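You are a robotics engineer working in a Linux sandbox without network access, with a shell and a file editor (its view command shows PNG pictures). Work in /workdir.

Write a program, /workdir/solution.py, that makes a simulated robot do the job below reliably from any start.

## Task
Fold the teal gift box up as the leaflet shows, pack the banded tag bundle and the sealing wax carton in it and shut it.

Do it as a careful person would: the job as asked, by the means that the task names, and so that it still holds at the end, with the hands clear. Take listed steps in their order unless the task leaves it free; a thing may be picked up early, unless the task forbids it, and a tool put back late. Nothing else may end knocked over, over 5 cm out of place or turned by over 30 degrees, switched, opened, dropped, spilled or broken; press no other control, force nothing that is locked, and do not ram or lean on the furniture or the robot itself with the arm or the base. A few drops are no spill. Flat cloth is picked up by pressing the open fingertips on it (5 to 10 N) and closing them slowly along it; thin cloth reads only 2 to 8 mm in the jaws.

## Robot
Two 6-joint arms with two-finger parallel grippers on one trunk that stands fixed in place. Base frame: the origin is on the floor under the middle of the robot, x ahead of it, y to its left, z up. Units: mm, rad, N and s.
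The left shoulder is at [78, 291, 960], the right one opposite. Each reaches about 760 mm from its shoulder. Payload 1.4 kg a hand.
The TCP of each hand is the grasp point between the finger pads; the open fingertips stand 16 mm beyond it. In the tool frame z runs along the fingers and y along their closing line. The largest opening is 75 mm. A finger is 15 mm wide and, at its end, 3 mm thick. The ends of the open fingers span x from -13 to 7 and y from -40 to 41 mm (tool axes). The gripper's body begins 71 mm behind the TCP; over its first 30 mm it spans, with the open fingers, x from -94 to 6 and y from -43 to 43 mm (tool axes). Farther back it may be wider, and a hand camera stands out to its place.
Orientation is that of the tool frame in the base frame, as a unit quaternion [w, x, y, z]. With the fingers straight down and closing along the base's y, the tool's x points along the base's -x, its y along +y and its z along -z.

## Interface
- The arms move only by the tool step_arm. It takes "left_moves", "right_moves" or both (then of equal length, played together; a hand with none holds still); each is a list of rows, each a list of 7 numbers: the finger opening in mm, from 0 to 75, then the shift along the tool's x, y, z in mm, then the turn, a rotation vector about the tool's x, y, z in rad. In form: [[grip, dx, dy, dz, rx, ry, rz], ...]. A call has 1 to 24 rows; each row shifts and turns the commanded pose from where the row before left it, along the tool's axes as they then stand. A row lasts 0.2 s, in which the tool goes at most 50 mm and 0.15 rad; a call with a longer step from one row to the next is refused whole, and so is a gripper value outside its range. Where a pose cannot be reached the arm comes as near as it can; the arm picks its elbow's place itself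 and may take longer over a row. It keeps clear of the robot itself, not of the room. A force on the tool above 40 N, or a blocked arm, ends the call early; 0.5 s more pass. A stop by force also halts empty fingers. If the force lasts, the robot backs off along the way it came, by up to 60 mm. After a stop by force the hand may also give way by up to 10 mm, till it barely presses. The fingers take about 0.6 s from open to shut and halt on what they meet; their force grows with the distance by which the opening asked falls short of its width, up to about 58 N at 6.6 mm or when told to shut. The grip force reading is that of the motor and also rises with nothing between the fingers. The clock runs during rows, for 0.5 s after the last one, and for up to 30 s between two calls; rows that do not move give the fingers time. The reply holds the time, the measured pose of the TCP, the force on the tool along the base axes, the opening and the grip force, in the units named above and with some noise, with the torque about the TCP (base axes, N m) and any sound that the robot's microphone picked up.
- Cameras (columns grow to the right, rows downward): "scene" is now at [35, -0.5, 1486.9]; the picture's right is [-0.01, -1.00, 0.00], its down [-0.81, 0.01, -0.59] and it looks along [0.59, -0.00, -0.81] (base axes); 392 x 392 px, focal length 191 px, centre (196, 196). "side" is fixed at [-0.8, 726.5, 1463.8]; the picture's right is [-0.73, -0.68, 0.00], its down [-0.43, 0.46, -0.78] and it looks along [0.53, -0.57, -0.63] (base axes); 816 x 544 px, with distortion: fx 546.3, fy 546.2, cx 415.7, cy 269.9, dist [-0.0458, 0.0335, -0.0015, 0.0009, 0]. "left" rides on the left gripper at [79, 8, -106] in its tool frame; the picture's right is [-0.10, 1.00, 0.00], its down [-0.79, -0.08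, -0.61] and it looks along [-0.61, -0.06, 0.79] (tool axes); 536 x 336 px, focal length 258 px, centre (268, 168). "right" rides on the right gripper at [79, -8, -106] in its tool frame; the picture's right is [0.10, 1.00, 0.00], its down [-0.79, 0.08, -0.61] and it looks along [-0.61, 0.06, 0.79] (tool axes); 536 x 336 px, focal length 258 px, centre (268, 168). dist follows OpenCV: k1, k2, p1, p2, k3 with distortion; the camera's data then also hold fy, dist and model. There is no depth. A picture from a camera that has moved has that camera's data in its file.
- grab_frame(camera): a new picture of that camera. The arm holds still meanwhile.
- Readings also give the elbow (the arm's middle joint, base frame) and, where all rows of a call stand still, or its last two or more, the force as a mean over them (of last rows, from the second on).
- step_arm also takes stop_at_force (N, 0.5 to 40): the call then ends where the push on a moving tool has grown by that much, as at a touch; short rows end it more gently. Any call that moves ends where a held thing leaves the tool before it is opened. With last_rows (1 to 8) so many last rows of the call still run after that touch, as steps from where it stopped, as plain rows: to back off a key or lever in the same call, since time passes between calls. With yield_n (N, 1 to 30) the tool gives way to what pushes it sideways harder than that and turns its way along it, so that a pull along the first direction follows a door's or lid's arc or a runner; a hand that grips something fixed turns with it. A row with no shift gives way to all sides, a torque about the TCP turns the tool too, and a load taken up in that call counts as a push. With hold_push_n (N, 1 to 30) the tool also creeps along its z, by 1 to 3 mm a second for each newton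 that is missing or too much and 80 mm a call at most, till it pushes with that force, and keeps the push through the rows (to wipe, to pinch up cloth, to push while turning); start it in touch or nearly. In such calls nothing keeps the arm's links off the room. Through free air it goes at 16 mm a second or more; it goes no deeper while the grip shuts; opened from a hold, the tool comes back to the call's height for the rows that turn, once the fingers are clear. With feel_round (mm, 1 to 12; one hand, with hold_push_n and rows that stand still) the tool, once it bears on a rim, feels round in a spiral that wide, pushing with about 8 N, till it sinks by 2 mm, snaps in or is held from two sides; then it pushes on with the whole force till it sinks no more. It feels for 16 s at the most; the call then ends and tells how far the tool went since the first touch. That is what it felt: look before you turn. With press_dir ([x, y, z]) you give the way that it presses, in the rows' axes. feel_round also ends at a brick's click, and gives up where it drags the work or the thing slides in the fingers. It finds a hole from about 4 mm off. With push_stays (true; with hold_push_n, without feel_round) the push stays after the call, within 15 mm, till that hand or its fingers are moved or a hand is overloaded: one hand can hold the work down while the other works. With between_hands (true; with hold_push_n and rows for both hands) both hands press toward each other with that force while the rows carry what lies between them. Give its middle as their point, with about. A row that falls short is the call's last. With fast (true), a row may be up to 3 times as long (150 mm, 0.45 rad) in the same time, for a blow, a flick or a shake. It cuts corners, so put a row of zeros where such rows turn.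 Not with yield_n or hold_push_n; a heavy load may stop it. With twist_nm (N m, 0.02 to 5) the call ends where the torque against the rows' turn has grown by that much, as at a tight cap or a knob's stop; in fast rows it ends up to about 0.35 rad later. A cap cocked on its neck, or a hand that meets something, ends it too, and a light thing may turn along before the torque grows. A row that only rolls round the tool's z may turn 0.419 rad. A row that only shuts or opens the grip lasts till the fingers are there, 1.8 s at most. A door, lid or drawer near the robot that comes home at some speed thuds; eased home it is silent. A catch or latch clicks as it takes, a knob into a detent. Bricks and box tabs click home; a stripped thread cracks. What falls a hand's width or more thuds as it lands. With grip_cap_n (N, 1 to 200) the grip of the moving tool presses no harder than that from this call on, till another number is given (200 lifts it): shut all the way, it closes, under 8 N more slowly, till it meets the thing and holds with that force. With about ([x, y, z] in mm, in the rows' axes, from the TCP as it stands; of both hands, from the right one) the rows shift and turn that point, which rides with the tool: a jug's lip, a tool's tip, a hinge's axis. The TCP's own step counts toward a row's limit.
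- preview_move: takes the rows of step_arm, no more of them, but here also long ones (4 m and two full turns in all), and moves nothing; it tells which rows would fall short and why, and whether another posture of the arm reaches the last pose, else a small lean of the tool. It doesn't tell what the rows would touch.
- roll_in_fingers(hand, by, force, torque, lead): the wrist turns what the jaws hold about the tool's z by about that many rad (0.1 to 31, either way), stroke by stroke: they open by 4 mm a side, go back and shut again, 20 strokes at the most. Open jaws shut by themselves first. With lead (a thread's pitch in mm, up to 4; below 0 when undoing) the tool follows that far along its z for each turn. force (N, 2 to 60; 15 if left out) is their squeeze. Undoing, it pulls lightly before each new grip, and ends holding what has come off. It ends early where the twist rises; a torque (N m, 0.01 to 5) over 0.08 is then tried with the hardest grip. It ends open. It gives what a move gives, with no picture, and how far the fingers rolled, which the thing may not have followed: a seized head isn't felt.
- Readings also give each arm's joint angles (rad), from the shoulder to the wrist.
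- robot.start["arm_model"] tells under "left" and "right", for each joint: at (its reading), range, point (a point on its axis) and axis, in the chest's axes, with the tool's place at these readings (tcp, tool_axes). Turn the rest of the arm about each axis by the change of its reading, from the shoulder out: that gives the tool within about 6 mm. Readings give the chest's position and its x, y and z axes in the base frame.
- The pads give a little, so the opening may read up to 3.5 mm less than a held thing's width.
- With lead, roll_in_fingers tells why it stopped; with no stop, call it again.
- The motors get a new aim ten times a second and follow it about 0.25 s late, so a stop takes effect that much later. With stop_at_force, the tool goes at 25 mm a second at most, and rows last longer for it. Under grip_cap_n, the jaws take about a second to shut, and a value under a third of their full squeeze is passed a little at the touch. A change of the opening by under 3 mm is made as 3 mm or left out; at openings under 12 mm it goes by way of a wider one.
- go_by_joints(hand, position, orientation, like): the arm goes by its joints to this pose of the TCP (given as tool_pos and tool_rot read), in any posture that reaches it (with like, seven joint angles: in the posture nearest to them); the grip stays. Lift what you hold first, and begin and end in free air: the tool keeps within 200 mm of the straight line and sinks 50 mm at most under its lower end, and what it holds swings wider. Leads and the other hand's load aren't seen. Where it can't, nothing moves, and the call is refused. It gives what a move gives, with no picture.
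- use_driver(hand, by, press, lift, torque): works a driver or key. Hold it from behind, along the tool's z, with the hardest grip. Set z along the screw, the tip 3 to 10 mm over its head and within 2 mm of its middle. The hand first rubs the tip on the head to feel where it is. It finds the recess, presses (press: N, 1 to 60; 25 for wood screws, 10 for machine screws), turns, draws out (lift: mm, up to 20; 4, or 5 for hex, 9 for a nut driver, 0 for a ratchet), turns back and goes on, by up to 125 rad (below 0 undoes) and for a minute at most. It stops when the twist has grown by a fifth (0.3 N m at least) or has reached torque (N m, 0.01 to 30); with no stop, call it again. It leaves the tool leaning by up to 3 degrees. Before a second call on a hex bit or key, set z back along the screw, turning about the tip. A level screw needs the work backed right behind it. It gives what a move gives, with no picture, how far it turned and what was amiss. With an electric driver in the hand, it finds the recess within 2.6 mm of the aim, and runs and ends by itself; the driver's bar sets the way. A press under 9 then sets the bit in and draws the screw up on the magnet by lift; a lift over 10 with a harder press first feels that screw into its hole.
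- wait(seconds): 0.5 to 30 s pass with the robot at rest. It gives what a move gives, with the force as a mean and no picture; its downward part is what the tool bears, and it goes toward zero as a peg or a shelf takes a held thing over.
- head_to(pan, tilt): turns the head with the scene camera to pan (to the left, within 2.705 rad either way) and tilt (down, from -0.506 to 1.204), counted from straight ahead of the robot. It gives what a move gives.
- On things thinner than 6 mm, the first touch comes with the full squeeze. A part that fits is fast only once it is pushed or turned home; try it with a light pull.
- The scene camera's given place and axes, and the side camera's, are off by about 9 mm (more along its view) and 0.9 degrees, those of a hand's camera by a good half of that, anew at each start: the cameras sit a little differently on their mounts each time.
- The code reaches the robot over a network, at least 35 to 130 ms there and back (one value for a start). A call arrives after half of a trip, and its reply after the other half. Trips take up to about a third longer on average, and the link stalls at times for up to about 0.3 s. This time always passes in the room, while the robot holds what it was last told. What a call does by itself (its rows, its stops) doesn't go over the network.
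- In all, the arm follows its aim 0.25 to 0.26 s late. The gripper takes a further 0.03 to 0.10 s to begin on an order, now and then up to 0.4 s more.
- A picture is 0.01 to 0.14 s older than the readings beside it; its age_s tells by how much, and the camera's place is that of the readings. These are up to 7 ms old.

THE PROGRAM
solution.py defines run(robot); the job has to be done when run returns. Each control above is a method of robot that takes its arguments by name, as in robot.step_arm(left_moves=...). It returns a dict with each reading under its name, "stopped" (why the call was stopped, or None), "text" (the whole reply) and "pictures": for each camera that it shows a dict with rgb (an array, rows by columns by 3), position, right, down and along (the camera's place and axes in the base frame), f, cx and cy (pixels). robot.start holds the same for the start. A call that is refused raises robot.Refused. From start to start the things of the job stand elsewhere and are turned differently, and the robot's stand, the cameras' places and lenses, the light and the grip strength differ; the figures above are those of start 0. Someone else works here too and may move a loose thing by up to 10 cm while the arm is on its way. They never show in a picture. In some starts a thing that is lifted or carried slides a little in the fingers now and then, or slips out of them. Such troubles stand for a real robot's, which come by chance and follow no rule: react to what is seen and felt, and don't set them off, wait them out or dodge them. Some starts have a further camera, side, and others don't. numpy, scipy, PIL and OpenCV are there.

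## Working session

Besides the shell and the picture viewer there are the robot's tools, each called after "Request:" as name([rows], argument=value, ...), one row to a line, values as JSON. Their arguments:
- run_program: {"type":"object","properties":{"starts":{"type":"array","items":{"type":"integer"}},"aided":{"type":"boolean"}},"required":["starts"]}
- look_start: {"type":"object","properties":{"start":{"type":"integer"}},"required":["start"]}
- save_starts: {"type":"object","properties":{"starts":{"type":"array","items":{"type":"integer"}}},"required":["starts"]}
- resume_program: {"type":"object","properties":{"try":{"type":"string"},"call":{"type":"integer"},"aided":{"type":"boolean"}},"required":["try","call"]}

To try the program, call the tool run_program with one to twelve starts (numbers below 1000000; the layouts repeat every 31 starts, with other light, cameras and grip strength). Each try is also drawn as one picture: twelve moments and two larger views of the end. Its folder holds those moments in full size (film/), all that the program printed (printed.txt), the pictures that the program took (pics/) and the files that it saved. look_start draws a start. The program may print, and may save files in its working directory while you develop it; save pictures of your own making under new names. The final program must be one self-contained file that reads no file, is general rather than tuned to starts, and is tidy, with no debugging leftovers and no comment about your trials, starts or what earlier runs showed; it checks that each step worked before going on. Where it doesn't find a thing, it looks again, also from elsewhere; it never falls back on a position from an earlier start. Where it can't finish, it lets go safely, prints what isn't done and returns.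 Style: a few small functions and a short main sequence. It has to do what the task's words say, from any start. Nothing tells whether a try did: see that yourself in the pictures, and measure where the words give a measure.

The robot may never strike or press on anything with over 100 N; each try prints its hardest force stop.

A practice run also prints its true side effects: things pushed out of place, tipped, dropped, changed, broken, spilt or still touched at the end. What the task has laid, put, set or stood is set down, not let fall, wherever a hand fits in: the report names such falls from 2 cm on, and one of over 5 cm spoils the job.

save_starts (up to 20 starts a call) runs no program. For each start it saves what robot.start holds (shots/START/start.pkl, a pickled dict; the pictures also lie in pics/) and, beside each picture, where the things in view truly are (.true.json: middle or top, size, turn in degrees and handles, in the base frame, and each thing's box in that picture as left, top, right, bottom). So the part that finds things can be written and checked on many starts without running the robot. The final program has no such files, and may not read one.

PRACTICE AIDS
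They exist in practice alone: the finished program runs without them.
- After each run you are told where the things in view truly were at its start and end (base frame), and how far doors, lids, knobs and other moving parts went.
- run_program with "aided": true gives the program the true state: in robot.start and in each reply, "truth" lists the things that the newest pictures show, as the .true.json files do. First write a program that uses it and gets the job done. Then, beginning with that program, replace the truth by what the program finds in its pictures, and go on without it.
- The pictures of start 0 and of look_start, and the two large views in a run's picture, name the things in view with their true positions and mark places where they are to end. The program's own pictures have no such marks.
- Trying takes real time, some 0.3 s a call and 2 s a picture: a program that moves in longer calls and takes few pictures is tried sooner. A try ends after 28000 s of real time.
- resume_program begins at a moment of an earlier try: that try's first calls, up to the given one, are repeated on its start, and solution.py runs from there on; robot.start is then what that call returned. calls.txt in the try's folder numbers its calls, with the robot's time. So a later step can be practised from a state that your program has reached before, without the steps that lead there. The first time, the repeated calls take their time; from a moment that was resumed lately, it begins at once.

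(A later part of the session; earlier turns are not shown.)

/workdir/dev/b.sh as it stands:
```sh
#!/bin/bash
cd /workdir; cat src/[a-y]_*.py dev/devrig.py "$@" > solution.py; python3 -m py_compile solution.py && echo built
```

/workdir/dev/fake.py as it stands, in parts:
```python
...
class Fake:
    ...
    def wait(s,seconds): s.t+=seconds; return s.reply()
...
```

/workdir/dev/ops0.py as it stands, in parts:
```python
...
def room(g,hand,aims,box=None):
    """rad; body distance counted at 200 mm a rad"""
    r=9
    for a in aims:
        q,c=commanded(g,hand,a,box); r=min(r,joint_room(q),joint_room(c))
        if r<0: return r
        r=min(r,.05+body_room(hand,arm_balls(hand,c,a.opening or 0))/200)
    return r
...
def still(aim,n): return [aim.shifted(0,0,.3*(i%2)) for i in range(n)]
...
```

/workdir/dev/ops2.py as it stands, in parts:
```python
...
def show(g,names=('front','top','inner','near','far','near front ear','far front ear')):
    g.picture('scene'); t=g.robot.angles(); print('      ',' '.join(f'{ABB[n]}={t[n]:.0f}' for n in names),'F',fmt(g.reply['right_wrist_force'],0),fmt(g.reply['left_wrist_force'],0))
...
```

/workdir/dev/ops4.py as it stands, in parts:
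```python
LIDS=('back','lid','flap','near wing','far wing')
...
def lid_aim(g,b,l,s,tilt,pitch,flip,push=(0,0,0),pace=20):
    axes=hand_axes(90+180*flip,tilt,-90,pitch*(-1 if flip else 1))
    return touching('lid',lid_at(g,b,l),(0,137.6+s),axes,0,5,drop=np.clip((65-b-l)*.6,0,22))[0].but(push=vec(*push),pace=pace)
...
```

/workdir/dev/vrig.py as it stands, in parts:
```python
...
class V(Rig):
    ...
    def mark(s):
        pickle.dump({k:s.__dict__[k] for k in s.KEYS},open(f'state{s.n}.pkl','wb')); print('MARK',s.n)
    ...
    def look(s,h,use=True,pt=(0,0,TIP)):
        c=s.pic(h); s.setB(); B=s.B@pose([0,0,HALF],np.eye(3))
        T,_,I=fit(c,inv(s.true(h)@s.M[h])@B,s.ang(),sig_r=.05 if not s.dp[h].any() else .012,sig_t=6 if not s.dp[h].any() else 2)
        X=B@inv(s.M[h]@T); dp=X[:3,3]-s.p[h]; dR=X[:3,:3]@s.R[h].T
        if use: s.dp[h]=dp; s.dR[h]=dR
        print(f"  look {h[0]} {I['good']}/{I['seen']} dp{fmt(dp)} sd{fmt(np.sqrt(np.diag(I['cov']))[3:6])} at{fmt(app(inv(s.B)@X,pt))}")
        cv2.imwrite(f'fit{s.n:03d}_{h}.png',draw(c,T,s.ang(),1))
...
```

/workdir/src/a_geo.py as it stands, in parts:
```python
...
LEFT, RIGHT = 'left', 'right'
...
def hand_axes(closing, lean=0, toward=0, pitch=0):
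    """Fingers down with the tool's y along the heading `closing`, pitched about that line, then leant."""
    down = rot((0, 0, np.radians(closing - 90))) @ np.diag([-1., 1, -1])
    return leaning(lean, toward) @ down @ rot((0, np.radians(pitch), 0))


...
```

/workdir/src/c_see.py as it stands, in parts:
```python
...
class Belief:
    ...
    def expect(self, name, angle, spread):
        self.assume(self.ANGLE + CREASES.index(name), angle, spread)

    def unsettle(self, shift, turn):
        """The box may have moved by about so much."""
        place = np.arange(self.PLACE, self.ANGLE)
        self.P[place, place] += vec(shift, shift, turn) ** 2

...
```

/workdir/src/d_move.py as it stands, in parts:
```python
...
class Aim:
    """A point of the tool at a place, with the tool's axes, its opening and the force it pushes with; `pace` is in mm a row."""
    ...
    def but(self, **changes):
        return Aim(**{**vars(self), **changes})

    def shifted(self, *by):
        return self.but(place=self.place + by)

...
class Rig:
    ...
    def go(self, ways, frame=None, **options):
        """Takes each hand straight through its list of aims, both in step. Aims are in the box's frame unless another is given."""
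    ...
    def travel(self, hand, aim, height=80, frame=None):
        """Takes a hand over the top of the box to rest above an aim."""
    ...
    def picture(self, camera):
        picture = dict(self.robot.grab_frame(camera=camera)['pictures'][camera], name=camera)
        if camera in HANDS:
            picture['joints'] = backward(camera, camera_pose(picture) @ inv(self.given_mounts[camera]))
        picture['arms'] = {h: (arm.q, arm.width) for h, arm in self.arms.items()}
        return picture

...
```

```bash
cd /workdir; cat dev/ops1.py dev/ops2.py dev/ops3.py dev/ops4.py
```

```text
def touching(name,angles,spot,axes,opening=0,floor=4,point=FINGERTIPS,drop=0):
    """the aim at which the hand just touches the panel's outer face near spot"""
    frames=panel_frames(angles); F=frames[name]; out=-F[:3,2]; back=vec(out[0],out[1],max(out[2],1e-6)); back/=norm(back)
    p=apply(F,(*spot,0)); p[2]=max(p[2]-drop,floor); aim=Aim(p+back*60,axes,opening,point)
    b=aim.balls()[hand_balls(round(opening))[:,1]*point[1]>=0]; d=60.
    for _ in range(25):
        m=panel_gap(b,frames,name)
        if m<.2 or d<-15: break
        d-=m; b[:,:3]-=back*m
    return aim.but(place=p+back*d),out,back
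def push_way(name,angles,spot,axes,stops,lever,k):
    way=[]; rest=angles[name]
    for i,a in enumerate(stops):
        aim,out,back=touching(name,{**angles,name:a},spot,axes)
        if i==0: way.append(aim.but(place=aim.place+back*12))
        way.append(aim.but(push=-out*k*max(0,min(a-rest,.47*a))/lever,pace=12))
    return way
def orientations(g,hand,place,rolls=(-90,-60,-30,0,30,60,90),leans=(0,15,30,45),sides=(0,)):
    h=heading_of(g,hand,place)
    return [((r,l,s),hand_axes(h+90+r,l,h+s)) for r in rolls for l in leans for s in (sides if l else (0,))]
def arm_of(g,hand,aim): return arm_balls(hand,commanded(g,hand,aim)[1],aim.opening)
def plan_push(g,hand,name,spot,stops,lever,k,holds):
    ang=g.belief.angles(); other=OTHER[hand]; P=[]; H=[]
    carried=[n for n in PANELS if name in lineage(n)]
    few=[stops[0],stops[len(stops)//2],stops[-1]]; frames=[panel_frames({**ang,name:s}) for s in few]; spots=[apply(F[name],(*spot,0)) for F in frames]
    for key,axes in orientations(g,hand,spots[1],sides=(-50,0,50)):
        if room(g,hand,[Aim(spots[1],axes)])<.05: continue
        w=push_way(name,ang,spot,axes,few,lever,k); r=room(g,hand,w)
        if r<.05: continue
        c=min(box_gap(a.balls(),F,carried) for a,F in zip(w[1:],frames))
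        stand=np.mean([norm(a.place-p) for a,p in zip(w[1:],spots)])
        P.append((min(r,.2)*30+min(c,8)-stand*.5-key[1]*.05,key,axes,w,r,c,stand))
    for place in holds:
        for key,axes in orientations(g,other,place,rolls=(-60,0,60),leans=(0,10,20,30,40,50)):
            a=Aim((*place,4),axes,0,push=(0,0,-13)); r=room(g,other,[a,a.shifted(0,0,70).but(push=(0,0,0))])
            if r<.05: continue
            c=min(box_gap(a.balls(True),F,('base','front','back')) for F in frames)
            H.append((min(r,.15)*30+min(c,10)-key[1]*.08-norm(place)*.03,key,a,r,c))
    P=sorted(P,key=lambda x:-x[0])[:15]; H=sorted(H,key=lambda x:-x[0])[:60]; best=None
    PB=[np.vstack([arm_of(g,hand,a) for a in (p[3][0].shifted(0,0,60),*p[3][1:])]) for p in P]
    for h in H:
        hb=arm_of(g,other,h[2])
        for p,pb in zip(P,PB):
            G=gap(hb,pb); s=p[0]+h[0]+min(G-60,0)*.5
            if best is None or s>best[0]: best=(s,p,h,G)
    s,p,h,G=best
    print(f'plan {name} {hand[0]} {p[1]} r{p[4]:.2f} c{p[5]:.0f} st{p[6]:.0f} | hold {fmt(h[2].place[:2],0)} {h[1]} r{h[3]:.2f} c{h[4]:.0f} | gap {G:.0f}')
    return p[2],h[2]
def hold(g,hand,aim,height=80):
    g.travel(hand,aim,height); g.go({hand:[aim.but(push=(0,0,0)).shifted(0,0,3),aim]})
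HOLDS=[(u,v) for u in(-45,0,45) for v in(-40,0,40)]
def do_push(g,hand,name,spot,stops,lever,k,holds=HOLDS,stage=False):
    other=OTHER[hand]; b=g.belief
    stops=[b.angles()[name]]+[s for s in stops if s>b.angles()[name]+5]
    axes,h=plan_push(g,hand,name,spot,stops,lever,k,holds)
    w=push_way(name,b.angles(),spot,axes,stops,lever,k)
    g.rise(other,80)
    if gap(g.commanded_balls(other),arm_of(g,hand,w[0].shifted(0,0,60)))<APART: g.park(other)
    g.travel(hand,w[0].but(opening=0)); hold(g,other,h); b.unsettle(2,1); g.look(hand)
    w=push_way(name,b.angles(),spot,axes,stops,lever,k)
    g.go({hand:w[:2]})
    if stage:
        for a,s in zip(w[2:],stops[1:]):
            g.go({hand:[a]},tag=f'{s} ff{fmt(a.push)}')
    else: g.go({hand:w[2:]},tag=name)
    g.go({hand:[w[-1]]*6},tag='held')
    g.go({hand:[a.but(push=(0,0,0),pace=25) for a in w[:0:-2]]+[w[0]]},tag='back')
    b.expect(name,SET*stops[-1],10); g.rise(hand,80); b.unsettle(2,1); g.look(hand); g.say()

def best_hold(g,hand,places,busy,press=15,frames=None):
    best=(-1e9,None); frames=frames or [panel_frames(g.belief.angles())]
    for place in places:
        for key,axes in orientations(g,hand,place,rolls=(-60,0,60),leans=(0,15,30,45),sides=(-50,0,50)):
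            a=Aim((*place,4),axes,0,push=(0,0,-press)); r=room(g,hand,[a,a.shifted(0,0,70).but(push=(0,0,0))])
            if r<.05: continue
            c=min(box_gap(a.balls(True),F,('base','back')) for F in frames); G=gap(arm_of(g,hand,a),busy)
            s=min(r,.15)*30+min(c,10)-key[1]*.08-norm(place)*.03+min(G-60,0)*.5
            if s>best[0]: best=(s,a,f'hold {place} {key} r{r:.2f} c{c:.0f} G{G:.0f}')
    print(best[2]); return best[1]
RP=dict(k=3.2,r=36)
def roll_aims(f0,along,pitch,flip):
    F=flat_pose(along,0,90,0); s=-1 if flip else 1; dz=7.5*abs(sin(pitch)); r=RP['r']
    def at(v,z,lean,w,push=(0,0),pace=12,order=None):
        return Aim((v,0,z),hand_axes(180*flip,lean,0,pitch*s),w if order is None else order,(0,-s*w/2,TIP),(push[0],0,push[1]),pace).seen_from(F)
    def arc(a,off=0):
        f=RP['k']*min(a,2.2*max(a-f0,0))/r; d=HALF+off+dz*.5
        return at(-86.6-r*cos(a)-d*sin(a),HALF+r*sin(a)-d*cos(a),min(48,max(25,105-a)),75,(f*sin(a),f*cos(a)))
    f=RP['k']*90/r
    return dict(above=at(-165,60,48,75,pace=40),land=[at(-160,9+dz,48,75,pace=25),arc(f0,3)],
        up=[arc(a) for a in np.linspace(f0,88,5)[1:]],
        over=[at(-88,r,42,75,(f,0),25),at(-88,r,42,44,(f,0))],
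        level=[at(-88,r-4,18,42,(f*.8,-4),20)],down=[at(-88,20,10,40,(f*.6,-10),6),at(-88,6+dz,2,37,(f*.4,-13),6)],
        shut=[at(-88,5+dz,0,w,(f*.2,-7)) for w in(30,23,16,10)]+[at(-88,5+dz,0,9,(0,-5),order=0)],
        off=[at(-103,10+dz,0,40),at(-103,75,0,40,pace=30)])
def roll(g,hand=RIGHT,stop=None):
    b=g.belief; other=OTHER[hand]; c=[]; f0=b.angles()['front']
    for along,pitch,flip in product((0,-12,12),range(-40,41,10),(0,1)):
        A=roll_aims(f0,along,pitch,flip); r=room(g,hand,[A['above']]+[A[k][-1] for k in('land','up','over','down','shut','off')])
        if r>.05:
            cl=clear(g,[A['down'][-1]],('base','front','top','inner'),{'near front ear':90,'far front ear':90,'near':85,'far':85})
            c.append((min(r,.15)-abs(pitch)*.003+min(cl,8)*.01,along,pitch,flip,round(r,2),round(cl)))
    print('roll',max(c)[1:]); plan=max(c)[1:4]; A=roll_aims(f0,*plan)
    busy=np.vstack([arm_of(g,hand,A[k][-1]) for k in('up','level','down','shut')])
    h=best_hold(g,other,[(u,v) for u in(-30,0,30) for v in(20,40,60)],busy,22)
    hold(g,other,h); g.travel(hand,A['above']); g.go({hand:[A['above']]}); b.unsettle(2,1); g.look(hand); g.picture('scene')
    A=roll_aims(b.angles()['front'],*plan); g.go({hand:A['land']},tag='land'); g.mark()
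    def both(aims,tag):
        before=g.tool(other); g.go({hand:aims,other:[h.but(push=h.push-a.push*(1,1,0)*.8) for a in aims]},tag=tag); follow(g,other,before,False)
    both(A['up'],'up'); aim=A['up'][-1]; more=0
    for _ in range(4):
        short=(aim.place-apply(inv(b.box())@g.tool(hand),aim.point))[1]
        if short<2 or more>5: break
        more+=min(.25*short,2.5); both([aim.but(push=aim.push+(0,more,0))],f'more{more:.1f}')
    g.picture(hand)
    for k,share in(('over',1),('level',.8),('down',.5),('shut',0)): both([a.but(push=a.push+(0,more*share,0)) for a in A[k]],k); g.picture(hand)
    g.go({hand:A['off']},tag='off'); g.rise(other,80); g.park(*HANDS); g.look('scene'); g.say()

def tip_corners(w): return np.array([(x,s*(w/2+t),TIP) for x in(-8,7) for s in(-1,1) for t in(0,3)])
def touched(g,hand,height=0):
    b=g.belief; arm=g.arms[hand]; low=lambda x: apply(b.tool(hand,arm.q,x),tip_corners(arm.width))[:,2].min()-TABLE
    was=low(b.x); b.learn(low,height,1); print(f'   touch {was:.1f} -> {low(b.x):.1f}')
def show(g,names=('front','top','inner','near','far','near front ear','far front ear')):
    g.picture('scene'); t=g.robot.angles(); print('      ',' '.join(f'{ABB[n]}={t[n]:.0f}' for n in names),'F',fmt(g.reply['right_wrist_force'],0),fmt(g.reply['left_wrist_force'],0))
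def pinch_aims(name,angle,along,pitch,flip,tilt,press):
    origin,out,L=FLAT[name]; F=flat_pose(*origin,out,0); s=-1 if flip else 1; dz=7.5*abs(sin(pitch))
    at=lambda x,z,w,pace=30,push=0: Aim((x,along,z+dz),hand_axes(180*flip,tilt,0,pitch*s),w,pace=pace,push=(0,0,-push)).seen_from(F)
    out=20*cos(angle)
    return dict(above=at(out,68,45),down=at(out,16,45,20),shut=at(1,16,0),press=at(1,16,0,push=press))
def best_pinch(g,hand,name,busy,press=20):
    ang=g.belief.angles(); best=(-1e9,)
    for along,pitch,flip,tilt in product((-40,-20,0,20,40),range(-30,31,10),(0,1),(0,-8)):
        A=pinch_aims(name,ang[name],along,pitch,flip,tilt,press); r=room(g,hand,[A['above'],A['down'],A['press']])
        if r<.02: continue
        c=clear(g,[A['down']],(name,'base')); G=min(gap(arm_of(g,hand,A[k]),busy) for k in('above','press'))
        s=min(r,.15)*30+min(c,10)*.5-abs(pitch)*.04-abs(along)*.01+tilt*.2+min(G-60,0)*.5
        if s>best[0]: best=(s,A,f'pinch {name} {along,pitch,flip,tilt} r{r:.2f} c{c:.0f} G{G:.0f}')
    print(best[2]); return best[1]
def pinch(g,hand,A):
    g.travel(hand,A['above'],68); g.go({hand:[A['above'],A['down']]}); g.go({hand:[A['shut']]},grip_cap_n=30); g.go({hand:[A['press']]},tag='pinch')
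def unpinch(g,hand,A):
    g.go({hand:[A['shut'],A['down'],A['down'],A['above']]},grip_cap_n=200)
def roll_aims(along,pitch,flip):
    F=flat_pose(along,0,90,0); s=-1 if flip else 1; dz=7.5*abs(sin(pitch))
    def at(v,z,lean,w,push=(0,0),pace=12,order=None,roll=0):
        return Aim((v,0,z+dz),hand_axes(180*flip,lean,0,pitch*s),w if order is None else order,(0,-s*w/2,TIP),(push[0],0,push[1]),pace).seen_from(F)
    def arc(a,r,rest,off=0):
        f=(6.4*max(min(a-rest,.6*a),0)+2.5*max(a-70,0))/r; d=HALF+off
        return at(-86.6-r*cos(a)-d*sin(a),max(HALF+r*sin(a)-d*cos(a),2),50,75,(f*sin(a),f*cos(a)))
    return dict(above=at(-165,60,50,75,pace=40),land=[at(-160,12,50,75,pace=25),at(-160,2,50,75,(0,-5),5)],
        first=[at(-142,2,50,75,(1,-1))]+[arc(a,50,0) for a in(15,35,55,75,90)]+still(arc(90,50,0),6),
        again=[arc(60,50,60).but(pace=25),arc(40,50,60,12).but(pace=25),arc(45,31,50,8).but(pace=25)]+[arc(a,31,50) for a in(60,75,90)],
        over=[at(-88,31,50,56,(9,0))]*2+[at(-88,31,40,55,(7,-3)),at(-88,27,31,54,(2,-12))],
        ease=[at(-88,31,36,54,(7,-2))]+still(at(-88,31,36,54,(7,-2)),2),
        down=[at(-88,26,28,51,(6,-9)),at(-88,18,18,43,(5,-10)),at(-88,13,8,31,(4,-7)),at(-88,12,2,20,(3,-4))],
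        shut=[at(-88,12,0,9,(0,-2),order=0)],
        wiggle=[at(-88,12,a,9,(0,-2),20,0) for a in(7,-7,0)],
        off=[at(-103,13,0,40)]*2+[at(-103,75,0,40,pace=30)])
def roll(g,hand=RIGHT,stop=None):
    b=g.belief; other=OTHER[hand]; c=[]; ang=b.angles()
    for along,pitch,flip in product((0,-12,12),range(-40,41,10),(0,1)):
        A=roll_aims(along,pitch,flip); r=room(g,hand,[A['above']]+[A[k][-1] for k in('land','again','over','down','shut','off')])
        if r>.05:
            cl=clear(g,[A['down'][-1]],('base','front','top','inner'),{'near front ear':90,'far front ear':90,'near':85,'far':85})
            c.append((min(r,.15)-abs(pitch)*.003+min(cl,8)*.01-abs(along)*.0005,along,pitch,flip,round(r,2),round(cl)))
    print('roll',max(c)[1:]); plan=max(c)[1:4]; A=roll_aims(*plan)
    busy=np.vstack([arm_of(g,hand,A[k][-1]) for k in('again','over','down','shut')])
    H=best_pinch(g,other,'far',busy); pinch(g,other,H)
    g.travel(hand,A['above']); g.go({hand:[A['above']]}); b.unsettle(2,1); g.look(hand)
    g.go({hand:A['land']},tag='land',grip_cap_n=200); touched(g,hand); g.mark()
    def both(k,**kw):
        aims=A[k]; h=H['press']; g.go({hand:aims,other:[h.but(push=h.push-a.push*(1,1,0)*.7) for a in aims]},tag=k,**kw); show(g)
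    for k in('first','again','over'): both(k)
    g.picture(hand); g.mark()
    unpinch(g,other,H); show(g); H=best_pinch(g,other,'near',busy); pinch(g,other,H); show(g); g.mark()
    for k in('ease','down'): both(k); g.picture(hand)
    both('shut',grip_cap_n=200); both('wiggle'); g.picture(hand)
    g.go({hand:A['off']},tag='off'); unpinch(g,other,H); g.park(other); show(g); g.mark()
def click(g,hand=RIGHT):
    best=(-1e9,)
    for flip,pitch,lean in product((0,1),range(-30,31,10),range(-30,31,10)):
        a=Aim((0,-83,56),hand_axes(180*flip,lean,0,pitch),36,push=(0,0,-16),pace=8); r=room(g,hand,[a,a.shifted(0,0,25).but(push=(0,0,0))])
        s=min(r,.12)*300-abs(pitch)*.5-abs(lean)*1.5
        if s>best[0]: best=(s,a,(flip,pitch,lean,round(r,2)))
    print('click',best[2]); a=best[1]; up=a.shifted(0,0,22).but(push=(0,0,0),pace=30)
    g.travel(hand,up,78); g.go({hand:[up]}); g.belief.unsettle(3,2); g.look(hand)
    g.go({hand:[up,a.but(push=(0,0,0)),a]+still(a,3)},tag='click'); g.go({hand:[up]}); show(g)

def resync(g):
    for h in HANDS:
        w=g.robot.start[h+'_gripper_width']
        g.take(g.robot.step_arm(**{h+'_moves':[[min(75,max(w+12,30)),0,0,-6,0,0,0]]*12},stop_at_force=.5,grip_cap_n=200))
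        g.arms[h].start_afresh(); g.arms[h].opening=g.arms[h].width; g.arms[h].bias*=0
def over_aims(name,along,pitch,flip,last=14,P=27):
    origin,out,L=FLAT[name]; F=flat_pose(*origin,out,0); dz=7.5*abs(sin(pitch)); s=-1 if flip else 1; x=-52
    def at(z,w,lean,push=0,pace=30,dx=0): return Aim((x+dx,along,z+dz),hand_axes(180*flip,lean,0,pitch*s),w,(0,-s*w/2,TIP),(0,0,-push),pace).seen_from(F)
    return dict(above=at(60,75,10,dx=12),land=[at(12,75,10,dx=10),at(8,75,10),at(2,75,10,6,6),at(2,75,10,P*.8)],
        close=[at(2,w,t,P,12) for w,t in((72,16),(68,22),(63,26),(58,29),(52,31),(46,33),(40,33),(35,32))],
        more=[at(2,w,t,P) for w,t in((31,28),(27,24),(25,last))],free=[at(3,35,30,12),at(3,55,28,5),at(4,75,15),at(8,75,12,dx=6),at(60,75,10,dx=10)])
def overfold(g,name,hand=LEFT,alongs=(0,),last=14):
    c=[]
    for along,pitch,flip in product(alongs,(0,10,-10,20,-20,30,-30),(0,1)):
        A=over_aims(name,along,pitch,flip,last); r=room(g,hand,[A['above'],A['land'][-1],A['close'][-1],A['more'][-1]])
        c.append((min(r,.15)-abs(pitch)*.003+.03*(abs(g.arms[hand].q-commanded(g,hand,A['above'])[0]).max()<.5),along,pitch,flip))
    print(name,max(c)); A=over_aims(name,*max(c)[1:],last); g.travel(hand,A['above']); g.go({hand:[A['above']]}); g.look(hand)
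    g.go({hand:A['land']},tag='land',grip_cap_n=200)
    g.go({hand:A['close']},tag='close'); g.picture(hand); g.say(g.reply[hand+'_gripper_force'])
    g.go({hand:A['more']+still(A['more'][-1],12)},tag='more'); g.picture(hand); g.say(g.reply[hand+'_gripper_force'])
    g.go({hand:A['free']}); g.belief.unsettle(3,1.5); g.look(hand); g.say()

def ear_aims(name,angles,flip,lean,pitch,last,W=62,r=40,h=24):
    side=PANELS[name][0]; s=1 if side=='far' else -1; t=1 if 'back' in name else -1
    axes=hand_axes(180*flip,lean,0,pitch); k=np.sign(axes[0,1])*s      # +k*y is the outer finger
    spot=(s*(94+h),t*(83.3+r)); rest=angles[name]; way=[]
    for i,a in enumerate([rest]+[a for a in(25,50,70,90,110) if a>rest+5]):
        aim,out,back=touching(name,{**angles,name:a},spot,axes,W,point=(0,-k*W/2,TIP))
        if i==0: way.append(aim.but(place=aim.place+back*12))
        way.append(aim.but(push=-out*1.3*max(0,min(a-rest,.47*a))/r,pace=15))
    squeeze=[]
    for a in [a for a in(122,135,148) if a<last-4]+[last]:
        F=panel_frames({**angles,name:a}); aim=touching(name,{**angles,name:a},spot,axes,W,point=(0,-k*W/2,TIP))[0]
        for w in range(W,3,-1):
            b=aim.but(opening=w,point=(0,-k*w/2,TIP)); B=moved(b.tool(),hand_balls(w)[k*hand_balls(w)[:,1]>0])
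            if panel_gap(B,F,side)<0: break
        squeeze.append(b.but(pace=15))
    return way,squeeze
def ear(g,hand,name,last,holds):
    b=g.belief; other=OTHER[hand]; c=[]; ang=b.angles()
    for flip,lean,pitch in product((0,1),(0,-10,10,20,30),(0,-15,15,-30,30)):
        axes=hand_axes(180*flip,lean,0,pitch); p=apply(panel_frames(ang)[name],(*np.mean(PANELS[name][3],0),0))
        if room(g,hand,[Aim(p,axes)])<.05: continue
        way,sq=ear_aims(name,ang,flip,lean,pitch,last); r=room(g,hand,[way[0],way[0].shifted(0,0,55),way[-1],sq[-1]])
        c.append((min(r,.15)-abs(lean)*.003-abs(pitch)*.002-sq[-1].opening*.002,flip,lean,pitch,round(r,2),[a.opening for a in sq]))
    plan=max(c)[1:4]; print(name,max(c)[1:]); way,sq=ear_aims(name,ang,*plan,last)
    h=best_hold(g,other,holds,np.vstack([arm_of(g,hand,a) for a in(way[0].shifted(0,0,55),way[0],way[-1],sq[-1])]),13)
    g.rise(other,80)
    if gap(g.commanded_balls(other),arm_of(g,hand,way[0].shifted(0,0,60)))<APART+10: g.park(other)
    g.travel(hand,way[0]); hold(g,other,h); b.unsettle(2,1); g.look(hand); way,sq=ear_aims(name,b.angles(),*plan,last)
    g.go({hand:way},tag='push',grip_cap_n=14); g.go({hand:sq+still(sq[-1],12)},tag='squeeze'); g.picture(hand); g.say()
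    g.go({hand:[a.but(push=(0,0,0),pace=30) for a in sq[::-1]+way[:0:-1][:2]]+[way[-2].but(push=(0,0,0)).shifted(0,0,55)]},grip_cap_n=200)
    b.expect(name,.57*last,8); b.unsettle(2,1); g.look(hand); g.say()

def lift_aims(name,angle,along,pitch,flip,t1):
    origin,out,L=FLAT[name]; F=flat_pose(*origin,out,0); e=L*cos(angle)+HALF*sin(angle); dz=7.5*abs(sin(pitch))
    s=-1 if flip else 1; P=PAR['P']; t0=PAR['t0'] if angle<8 else -2
    a=min((67 if angle<8 else 69)-e,30)
    def at(z,lean,opening,push=0,pace=40,order=None,x=-a):
        return Aim((x-3,along,z+dz),hand_axes(180*flip,lean,0,pitch*s),opening if order is None else order,(0,-s*(opening/2+3),TIP),(0,0,-push),pace).seen_from(F)
    w=a+e; w0=min(75,w+8); top=max(25,L*sin(angle)+12)
    return dict(above=at(top,0,w0,x=-a+1),land=[at(10,t0/2,w0,x=-a+1),at(2,t0/2,w0,6,5,x=-a-1)],
        near=[at(2,t0,w,6),at(2,t0,w,P)],shut=[at(2,t0,w,P,order=0)],
        tilt=[at(2.5,t1,w,P,28 if angle<8 else 20,0)],ease=still(at(2.5,t1,w,P,19,0),2 if angle<8 else 8)+[at(2.5,t1,w,10,19,0)],
        free=[at(4,t1,w,0,order=75),at(10,t1,w,0,order=75),at(55,10,75,x=-a-6)],w=w)
def best_lift(g,hand,name,angle,alongs=(0,),need=.05):
    for t1 in (36,32,28):
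        c=[]
        for along,pitch,flip in product(alongs,(0,10,-10,20,-20,30,-30),(0,1)):
            A=lift_aims(name,angle,along,pitch,flip,t1); r=room(g,hand,[A['above'],A['near'][-1]]+A['tilt'])
            if r>need and clear(g,A['tilt']+A['near'][-1:],[n for n in PANELS if name in lineage(n) or n in lineage(name)+['base']])>4: c.append((min(r,.12)-abs(pitch)*.005-abs(along)*.0002+.03*(abs(g.arms[hand].q-commanded(g,hand,A['above'])[0]).max()<.5),along,pitch,flip,t1))
        if c: return max(c)[1:]
def lift(g,hand,name,alongs=(0,)):
    b=g.belief; arm=g.arms[hand]; log=[]
    def now(): return b.angles()[name]+(b.angles()['top'] if name=='inner' else 0)
    def note(k):
        t=g.robot.angles(); log.append(f'{k} g{arm.width:.0f}/{g.reply[hand+"_gripper_force"]:.0f} F{g.reply[hand+"_wrist_force"][2]:.0f} a{t.get(name,0)+(t.get("top",0) if name=="inner" else 0):.0f}')
    plan=best_lift(g,hand,name,now(),alongs)
    if plan is None: print('no plan',name); return False
    A=lift_aims(name,now(),*plan)
    if abs(arm.q-commanded(g,hand,A['above'])[0]).max()>.3:
        g.travel(hand,A['above']); g.go({hand:[A['above']]}); g.look(hand); A=lift_aims(name,now(),*plan)
    g.go({hand:[A['above']]+A['land']+A['near']},grip_cap_n=200)
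    g.go({hand:A['shut']},grip_cap_n=16 if now()<8 else 22 if now()<28 else 28); note(f'w{A["w"]:.0f}')
    if arm.width>28: g.go({hand:A['tilt']+A['ease']}); note('tilt')
    g.go({hand:A['free']},grip_cap_n=200) or g.go({hand:A['free'][1:]}); b.expect(name,now()*1.5+15,12)
    b.unsettle(3,1.5); g.look(hand); g.say(name,plan,' | '.join(log))
    return True
PAR['t0']=-7

LIDS=('back','lid','flap','near wing','far wing')
def lid_at(g,b,l): return {**g.belief.angles(),'back':b,'lid':l}
def flap_aims(g,pitch,flip):
    s=-1 if flip else 1; flap=g.belief.angles()['flap']
    def at(psi,w,r=12,pace=30):
        F=panel_frames(lid_at(g,.57*psi,.43*psi))['flap']
        return Aim(apply(F,(0,300.6+r+7.5*abs(sin(pitch)),0)),hand_axes(90+180*flip,min(psi,48)+flap-90,90,pitch*s),w,pace=pace)
    return dict(above=at(0,40,60),down=at(0,40,pace=20),shut=at(0,0),up=[at(p,0) for p in(15,30,45,60)]+still(at(60,0),10)+[at(36,0)],off=[at(36,40)]*2+[at(36,40,70)])
def raise_lid(g,hand=LEFT):
    b=g.belief; other=OTHER[hand]; c=[]
    for pitch,flip in product((0,10,-10,20,-20,30,-30),(0,1)):
        A=flap_aims(g,pitch,flip); r=room(g,hand,[A['above'],A['down'],A['up'][3],A['off'][-1]]); c.append((min(r,.15)-abs(pitch)*.003,pitch,flip,round(r,2)))
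    print('flap',max(c)); plan=max(c)[1:3]; A=flap_aims(g,*plan)
    g.travel(hand,A['above']); g.go({hand:[A['above']]}); g.look(hand)
    h=best_hold(g,other,[(0,0),(0,-20),(30,-10),(-30,-10)],arm_of(g,hand,A['up'][3]),13); hold(g,other,h); A=flap_aims(g,*plan)
    g.go({hand:[A['down']]}); g.go({hand:[A['shut']]},grip_cap_n=25,tag='pinch'); g.go({hand:A['up'][:-1]},tag='up'); show(g,LIDS)
    g.go({hand:A['up'][-1:]}); g.go({hand:A['off']},grip_cap_n=200); b.expect('back',19,5); b.expect('lid',14,5); g.look('scene'); show(g,LIDS); g.mark()
def lid_aim(g,b,l,s,tilt,pitch,flip,push=(0,0,0),pace=20):
    axes=hand_axes(90+180*flip,tilt,-90,pitch*(-1 if flip else 1))
    return touching('lid',lid_at(g,b,l),(0,137.6+s),axes,0,5,drop=np.clip((65-b-l)*.6,0,22))[0].but(push=vec(*push),pace=pace)
def shut(g,hand=LEFT):
    b=g.belief; other=OTHER[hand]; ang=b.angles(); c=[]
    def aims(pitch,flip):
        at=lambda *a,**k: lid_aim(g,*a,pitch,flip,**k)
        first=[at(8,-2,150,45),at(17,0,145,45),at(30,2,140,45),at(50,5,130,45),at(72,8,120,45),at(90,10,115,45),at(90,22,115,38),at(90,35,115,30)]
        return dict(above=first[0].shifted(0,22,0),first=first+still(first[-1],4),
          enter=[at(90,46,115,25,push=(0,-.5,-1),pace=10),at(90,60,115,18,push=(0,-.5,-1.5),pace=10)],
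          down=[at(90,72,115,12,push=(0,-.5,-2),pace=10),at(90,82,115,8,push=(0,0,-3),pace=8),at(90,90,115,5,push=(0,0,-4),pace=6),at(90,90,115,5,push=(0,0,-10),pace=6)])
    for pitch,flip in product((0,15,-15,30,-30),(0,1)):
        A=aims(pitch,flip); r=room(g,hand,[A['above'],A['first'][0],A['first'][4],A['first'][-1],A['enter'][0],A['down'][-1]]); c.append((min(r,.15)-abs(pitch)*.003,pitch,flip,round(r,2)))
    print('shut',max(c)); A=aims(*max(c)[1:3])
    g.travel(hand,A['above'],100); g.go({hand:[A['above']]},tag='above'); g.picture(hand)
    g.go({hand:A['first']},tag='first'); show(g,LIDS); g.mark()
    R=g.belief.box()[:3,:3].T@g.aimed(other)[:3,:3]; p=apply(inv(b.box())@g.aimed(other),FINGERTIPS)
    g.go({other:[Aim(p+(0,0,8),R),Aim((p[0],-60,70),R),Aim((p[0],-170,90),R)]},tag='out'); show(g,LIDS); g.mark()
    for a in A['enter']+A['down']: g.go({hand:[a]},tag='in'); show(g,LIDS)
    g.go({hand:still(a,10)}); g.picture(other); g.picture('side') if 'side' in g.robot.start['pictures'] else 0; g.mark()
    g.go({hand:[a.but(push=(0,0,0)),a.but(push=(0,0,0),pace=30).shifted(0,40,100)]},tag='off'); show(g,LIDS); g.robot.wait(seconds=3); show(g,LIDS); g.picture(other); g.mark()
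```

```bash
cd /workdir; cat > dev/x1.py <<'EOF'
STATE='/workdir/runs/040_start12/state458.pkl'
def backstop(g,hand=RIGHT):
    c=[]
    for flip,lean,side in product((0,1),(45,52),(0,15,-15,30,-30)):
        a=Aim((0,-97,22),hand_axes(180*flip,lean,90+side),70); r=room(g,hand,[a,a.shifted(0,-15,50)])
        c.append((min(r,.15)-abs(side)*.003,flip,lean,side,a))
    best=max(c,key=lambda x:x[0]); print('backstop',best[:4]); a=best[4]
    g.travel(hand,a.shifted(0,-15,0)); g.go({hand:[a.shifted(0,-15,30)]}); g.belief.unsettle(2,1); g.look(hand)
    g.go({hand:[a.shifted(0,-15,0),a.but(pace=10)]},tag='stop')
def main(g):
    hand=LEFT; other=RIGHT
    g.belief.expect('back',9,1); g.belief.expect('lid',-2,1); b=g.belief; c=[]
    backstop(g)
    def aims(pitch,flip):
        at=lambda *a,**k: lid_aim(g,*a,pitch,flip,**k)
        first=[at(8,-2,150,45),at(17,0,145,45),at(30,2,140,45),at(50,5,130,45),at(72,8,120,45),at(90,10,115,45),at(90,22,115,38),at(90,35,115,30,push=(0,-1.3,-1))]
        return dict(above=first[0].shifted(0,22,0),first=first+still(first[-1],4),
          enter=[at(90,46,115,25,push=(0,-1.3,-1.5),pace=10),at(90,60,115,18,push=(0,-1,-2),pace=10)],
          down=[at(90,72,115,12,push=(0,-.5,-2.5),pace=10),at(90,82,115,8,push=(0,0,-4),pace=8),at(90,90,115,5,push=(0,0,-6),pace=6),at(90,90,115,5,push=(0,0,-14),pace=6)])
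    for pitch,flip in product((0,15,-15,30,-30),(0,1)):
        A=aims(pitch,flip); r=room(g,hand,[A['above'],A['first'][0],A['first'][4],A['first'][-1],A['enter'][0],A['down'][-1]]); c.append((min(r,.15)-abs(pitch)*.003,pitch,flip,round(r,2)))
    print('shut',max(c)); A=aims(*max(c)[1:3])
    g.travel(hand,A['above'],100); g.go({hand:[A['above']]},tag='above'); g.picture(hand)
    g.go({hand:A['first']},tag='first'); show(g,LIDS); g.mark()
    for a in A['enter']+A['down']: g.go({hand:[a]},tag='in'); show(g,LIDS); g.picture(other); g.mark()
    g.go({hand:still(a,10)}); g.picture(other); g.picture('side') if 'side' in g.robot.start['pictures'] else 0; g.mark()
    g.go({hand:[a.but(push=(0,0,0)),a.but(push=(0,0,0),pace=30).shifted(0,40,100)]},tag='off'); show(g,LIDS); g.robot.wait(seconds=3); show(g,LIDS); g.picture(other); g.mark()
EOF
dev/b.sh dev/ops0.py dev/ops1.py dev/ops2.py dev/ops3.py dev/ops4.py dev/x1.py; python3 dev/fake.py 12 2>&1 | tail -40
```

```text
built
backstop (0.15, 1, 45, 0)
462 6s stop r e[-1 -0 -6] g70 back=9 lid=-2 flap=100
shut (0.06, -30, 0, np.float64(0.32))
464 10s above l e[-3 -1 -3] g0 
467 16s first l e[-7 -6 1] g0 
       back=9 lid=-2 flap=100 nw=86 fw=96 F [0 0 0] [0 0 0]
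MARK 468 
469 17s in l e[-10 -4 -10] g0 
       back=9 lid=-2 flap=100 nw=86 fw=96 F [0 0 0] [0 0 0]
MARK 471 
472 18s in l e[-6 -3 -7] g0 
       back=9 lid=-2 flap=100 nw=86 fw=96 F [0 0 0] [0 0 0]
MARK 474 
475 20s in l e[-8 -0 -9] g0 
       back=9 lid=-2 flap=100 nw=86 fw=96 F [0 0 0] [0 0 0]
MARK 477 
   GAP 37
478 21s in l e[-15 5 -15] g0 
       back=9 lid=-2 flap=100 nw=86 fw=96 F [0 0 0] [0 0 0]
MARK 480 
   GAP 26
481 22s in l e[-24 9 -22] g0 
       back=9 lid=-2 flap=100 nw=86 fw=96 F [0 0 0] [0 0 0]
MARK 483 
   GAP 36
484 23s in l e[-60 23 -47] g0 
       back=9 lid=-2 flap=100 nw=86 fw=96 F [0 0 0] [0 0 0]
MARK 486 
   GAP 36
MARK 489 
490 27s off l e[0 0 7] g0 
       back=9 lid=-2 flap=100 nw=86 fw=96 F [0 0 0] [0 0 0]
       back=9 lid=-2 flap=100 nw=86 fw=96 F [0 0 0] [0 0 0]
MARK 494 
real 0
```

```bash
cd /workdir; sed -i 's/at(90,46,115,25,/at(90,46,115,30,/; s/at(90,60,115,18,/at(90,60,115,28,/; s/at(90,72,115,12,/at(90,72,115,26,/; s/at(90,82,115,8,/at(90,82,115,25,/; s/at(90,90,115,5,/at(90,90,115,25,/g' dev/x1.py; dev/b.sh dev/ops0.py dev/ops1.py dev/ops2.py dev/ops3.py dev/ops4.py dev/x1.py; python3 dev/fake.py 12 2>&1 | grep -v "back=\|MARK"
```

```text
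built
backstop (0.15, 1, 45, 0)
shut (0.06, -30, 0, np.float64(0.32))
464 10s above l e[-3 -1 -3] g0 
467 16s first l e[-7 -6 1] g0 
469 17s in l e[-10 -4 -10] g0 
472 18s in l e[-12 -2 -12] g0 
475 19s in l e[-14 2 -15] g0 
478 20s in l e[-21 8 -22] g0 
481 22s in l e[-31 12 -30] g0 
484 22s in l e[-66 28 -56] g0 
490 27s off l e[0 1 8] g0 
real 0
```

Request:
resume_program(try="040_start12", call=458, aided=true)

```text
start 12: the program ran to its end; ended at 897 s after 37 calls; force stops 2, the hardest at 41 N; side effects: gift box back is still touched; gift box lid is still touched; gift box front is still touched; picture: runs/043_start12/film.png
truly, at the start (base frame, mm): teal gift box middle [427.0, 179.0, 751.0], turned 8.0 degrees; banded tag bundle middle [447.0, -126.0, 764.0], turned 102.0 degrees; teal gift box inside top [426.0, 181.0, 753.0], turned 8.0 degrees; sealing wax carton middle [348.0, -142.0, 764.0], turned 95.0 degrees; teal gift box left side middle [308.0, 161.0, 751.0], turned to 0.0 degrees (shut 90.0, open 0.0); teal gift box left front ear middle [325.0, 50.0, 751.0], turned to -0.0 degrees (shut 90.0, open 0.0); teal gift box left back ear middle [292.0, 272.0, 751.0], turned to 0.0 degrees (shut 90.0, open 0.0); teal gift box front wall middle [443.0, 68.0, 751.0], turned to -0.0 degrees (shut 90.0, open 0.0); teal gift box back wall middle [410.0, 290.0, 751.0], turned to 0.0 degrees (shut 90.0, open 0.0); teal gift box wall top middle [447.0, 39.0, 751.0], turned to -0.0 degrees (shut 90.0, open 0.0); teal gift box inner wall middle [452.0, 11.0, 751.0], turned to 0.0 degrees (shut 90.0, open 0.0); teal gift box left lid wing middle [286.0, 383.0, 751.0], turned to 0.0 degrees (shut 90.0, open 0.0); teal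 gift box right side middle [545.0, 196.0, 751.0], turned to 0.0 degrees (shut 90.0, open 0.0); teal gift box lid middle [395.0, 396.0, 751.0], turned to 0.0 degrees (shut 90.0, open 0.0); teal gift box right front ear middle [561.0, 85.0, 751.0], turned to -0.0 degrees (shut 90.0, open 0.0); teal gift box right back ear middle [529.0, 307.0, 751.0], turned to 0.0 degrees (shut 90.0, open 0.0)
truly, at the end (base frame, mm): teal gift box middle [436.0, 104.0, 806.0], turned -6.0 degrees; banded tag bundle middle [447.0, -126.0, 764.0], turned 102.0 degrees; teal gift box inside top [436.0, 104.0, 808.0], turned -6.0 degrees; sealing wax carton middle [348.0, -142.0, 764.0], turned 95.0 degrees; teal gift box wall top middle [426.0, 7.0, 793.0], turned to 86.4 degrees (shut 90.0, open 0.0); teal gift box front wall middle [427.0, 21.0, 771.0], turned to 89.6 degrees (shut 90.0, open 0.0); teal gift box back wall middle [441.0, 154.0, 880.0], turned to 90.5 degrees (shut 90.0, open 0.0); teal gift box inner wall middle [428.0, 26.0, 776.0], turned to 92.7 degrees (shut 90.0, open 0.0); teal gift box left back ear middle [375.0, 157.0, 878.0], turned to 91.5 degrees (shut 90.0, open 0.0); teal gift box right front ear middle [492.0, 17.0, 773.0], turned to 89.6 degrees (shut 90.0, open 0.0); teal gift box lid middle [433.0, 79.0, 955.0], turned to 7.3 degrees (shut 90.0, open 0.0); teal gift box left front ear middle [363.0, 29.0, 773.0], turned to 89.6 degrees (shut 90.0, open 0.0); teal gift box right back ear middle [506.0, 145.0, 878.0], turned to 91.4 degrees (shut 90.0, open 0.0); teal gift box left lid wing middle [341.0, 72.0, 943.0], turned to 85.9 degrees (shut 90.0, open 0.0); small order board middle [398.0, -134.0, 753.0], turned 99.0 degrees; teal gift box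 left side middle [340.0, 97.0, 826.0], turned to 89.0 degrees (shut 90.0, open 0.0)
truly, parts that move: teal gift box left side turns from 90 (shut) to 0 (open) degrees: 0 at the start, 0 to 137.7 on the way, 89 at the end; teal gift box left front ear turns from 90 (shut) to 0 (open) degrees: -0 at the start, -4.5 to 138.9 on the way, 89.6 at the end; teal gift box left back ear turns from 90 (shut) to 0 (open) degrees: 0 at the start, -14.5 to 160.7 on the way, 91.5 at the end; teal gift box front wall turns from 90 (shut) to 0 (open) degrees: -0 at the start, -0.2 to 100.4 on the way, 89.6 at the end; teal gift box back wall turns from 90 (shut) to 0 (open) degrees: 0 at the start, -0.1 to 91.3 on the way, 90.5 at the end; teal gift box wall top turns from 90 (shut) to 0 (open) degrees: -0 at the start, -0.1 to 87.6 on the way, 86.4 at the end; teal gift box inner wall turns from 90 (shut) to 0 (open) degrees: 0 at the start, -0.1 to 108.2 on the way, 92.7 at the end; teal gift box left lid wing turns from 90 (shut) to 0 (open) degrees: 0 at the start, 0 to 153.8 on the way, 85.9 at the end
backstop (0.15, 1, 45, 0)
463 864s stop r e[-0 -1 2] g70 back=10 lid=-2 flap=100
shut (0.06, -30, 0, np.float64(0.31))
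465 868s above l e[-1 2 1] g0 
468 875s first l e[7 2 6] g0 nbe=92 back=90 lid=1 fbe=92 box[440 121 -8]
       back=90 lid=1 flap=100 nw=86 fw=96 F [-1 -4 2] [1 3 -0]
MARK 469 
470 876s in l e[17 10 21] g0 nbe=99 fbe=99 box[449 114 -11]
       back=91 lid=1 flap=100 nw=86 fw=96 F [-1 -4 3] [-1 9 12]
MARK 472 
473 877s in l e[38 21 42] g0 nbe=112 fbe=112 box[467 106 -16]
       back=91 lid=0 flap=100 nw=86 fw=96 F [0 -6 3] [-3 13 16]
MARK 475 
476 879s in l e[73 25 62] g0 box[470 106 -17]
       back=91 lid=0 flap=100 nw=86 fw=96 F [-1 -7 3] [-0 10 12]
MARK 478 
   !479 stopp: stopped in row 3 (left hand): the arm was blocked (hand on something outside); the commanded po
479 881s in l e[101 43 86] g0 nbe=93 back=79 fbe=91 box[475 106 -20]
       back=80 lid=1 flap=100 nw=86 fw=96 F [1 0 0] [1 1 2]
MARK 481 
483 887s in l e[20 70 -6] g0 nbe=113 back=91 lid=17 fbe=112 box[420 84 -5]
       back=91 lid=17 flap=100 nw=86 fw=96 F [-0 -7 7] [5 15 7]
MARK 485 
486 889s in l e[18 70 -8] g0 
       back=91 lid=18 flap=100 nw=86 fw=96 F [0 -8 7] [4 14 13]
MARK 488 
MARK 490 
491 894s off l e[-8 3 -7] g0 nbe=92 lid=7 fbe=92 box[435 103 -6]
       back=90 lid=7 flap=100 nw=86 fw=96 F [-2 -4 2] [-2 2 -2]
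       back=90 lid=7 flap=100 nw=86 fw=96 F [-2 -4 2] [-2 2 -2]
MARK 495 
real 203
```

```bash
cd /workdir/runs/043_start12; ls . pics film | head -70
```

```text
.:
calls.txt
film
film.png
fit462.png
log.pkl
look462.pkl
pics
printed.txt
solution.py
state469.pkl
state472.pkl
state475.pkl
state478.pkl
state481.pkl
state485.pkl
state488.pkl
state490.pkl
state495.pkl

film:
00_0s.png
01_43s.png
02_99s.png
03_150s.png
04_244s.png
05_339s.png
06_527s.png
07_722s.png
08_857s.png
09_877s.png
10_889s.png
11_897s.png

pics:
510_scene.json
510_scene.png
514_right.json
514_right.png
518_left.json
518_left.png
521_scene.json
521_scene.png
523_scene.json
523_scene.png
524_right.json
524_right.png
526_scene.json
526_scene.png
527_right.json
527_right.png
529_scene.json
529_scene.png
530_right.json
530_right.png
532_scene.json
532_scene.png
533_right.json
533_right.png
536_scene.json
536_scene.png
537_right.json
537_right.png
539_scene.json
539_scene.png
540_right.json
540_right.png
542_right.json
542_right.png
544_scene.json
```

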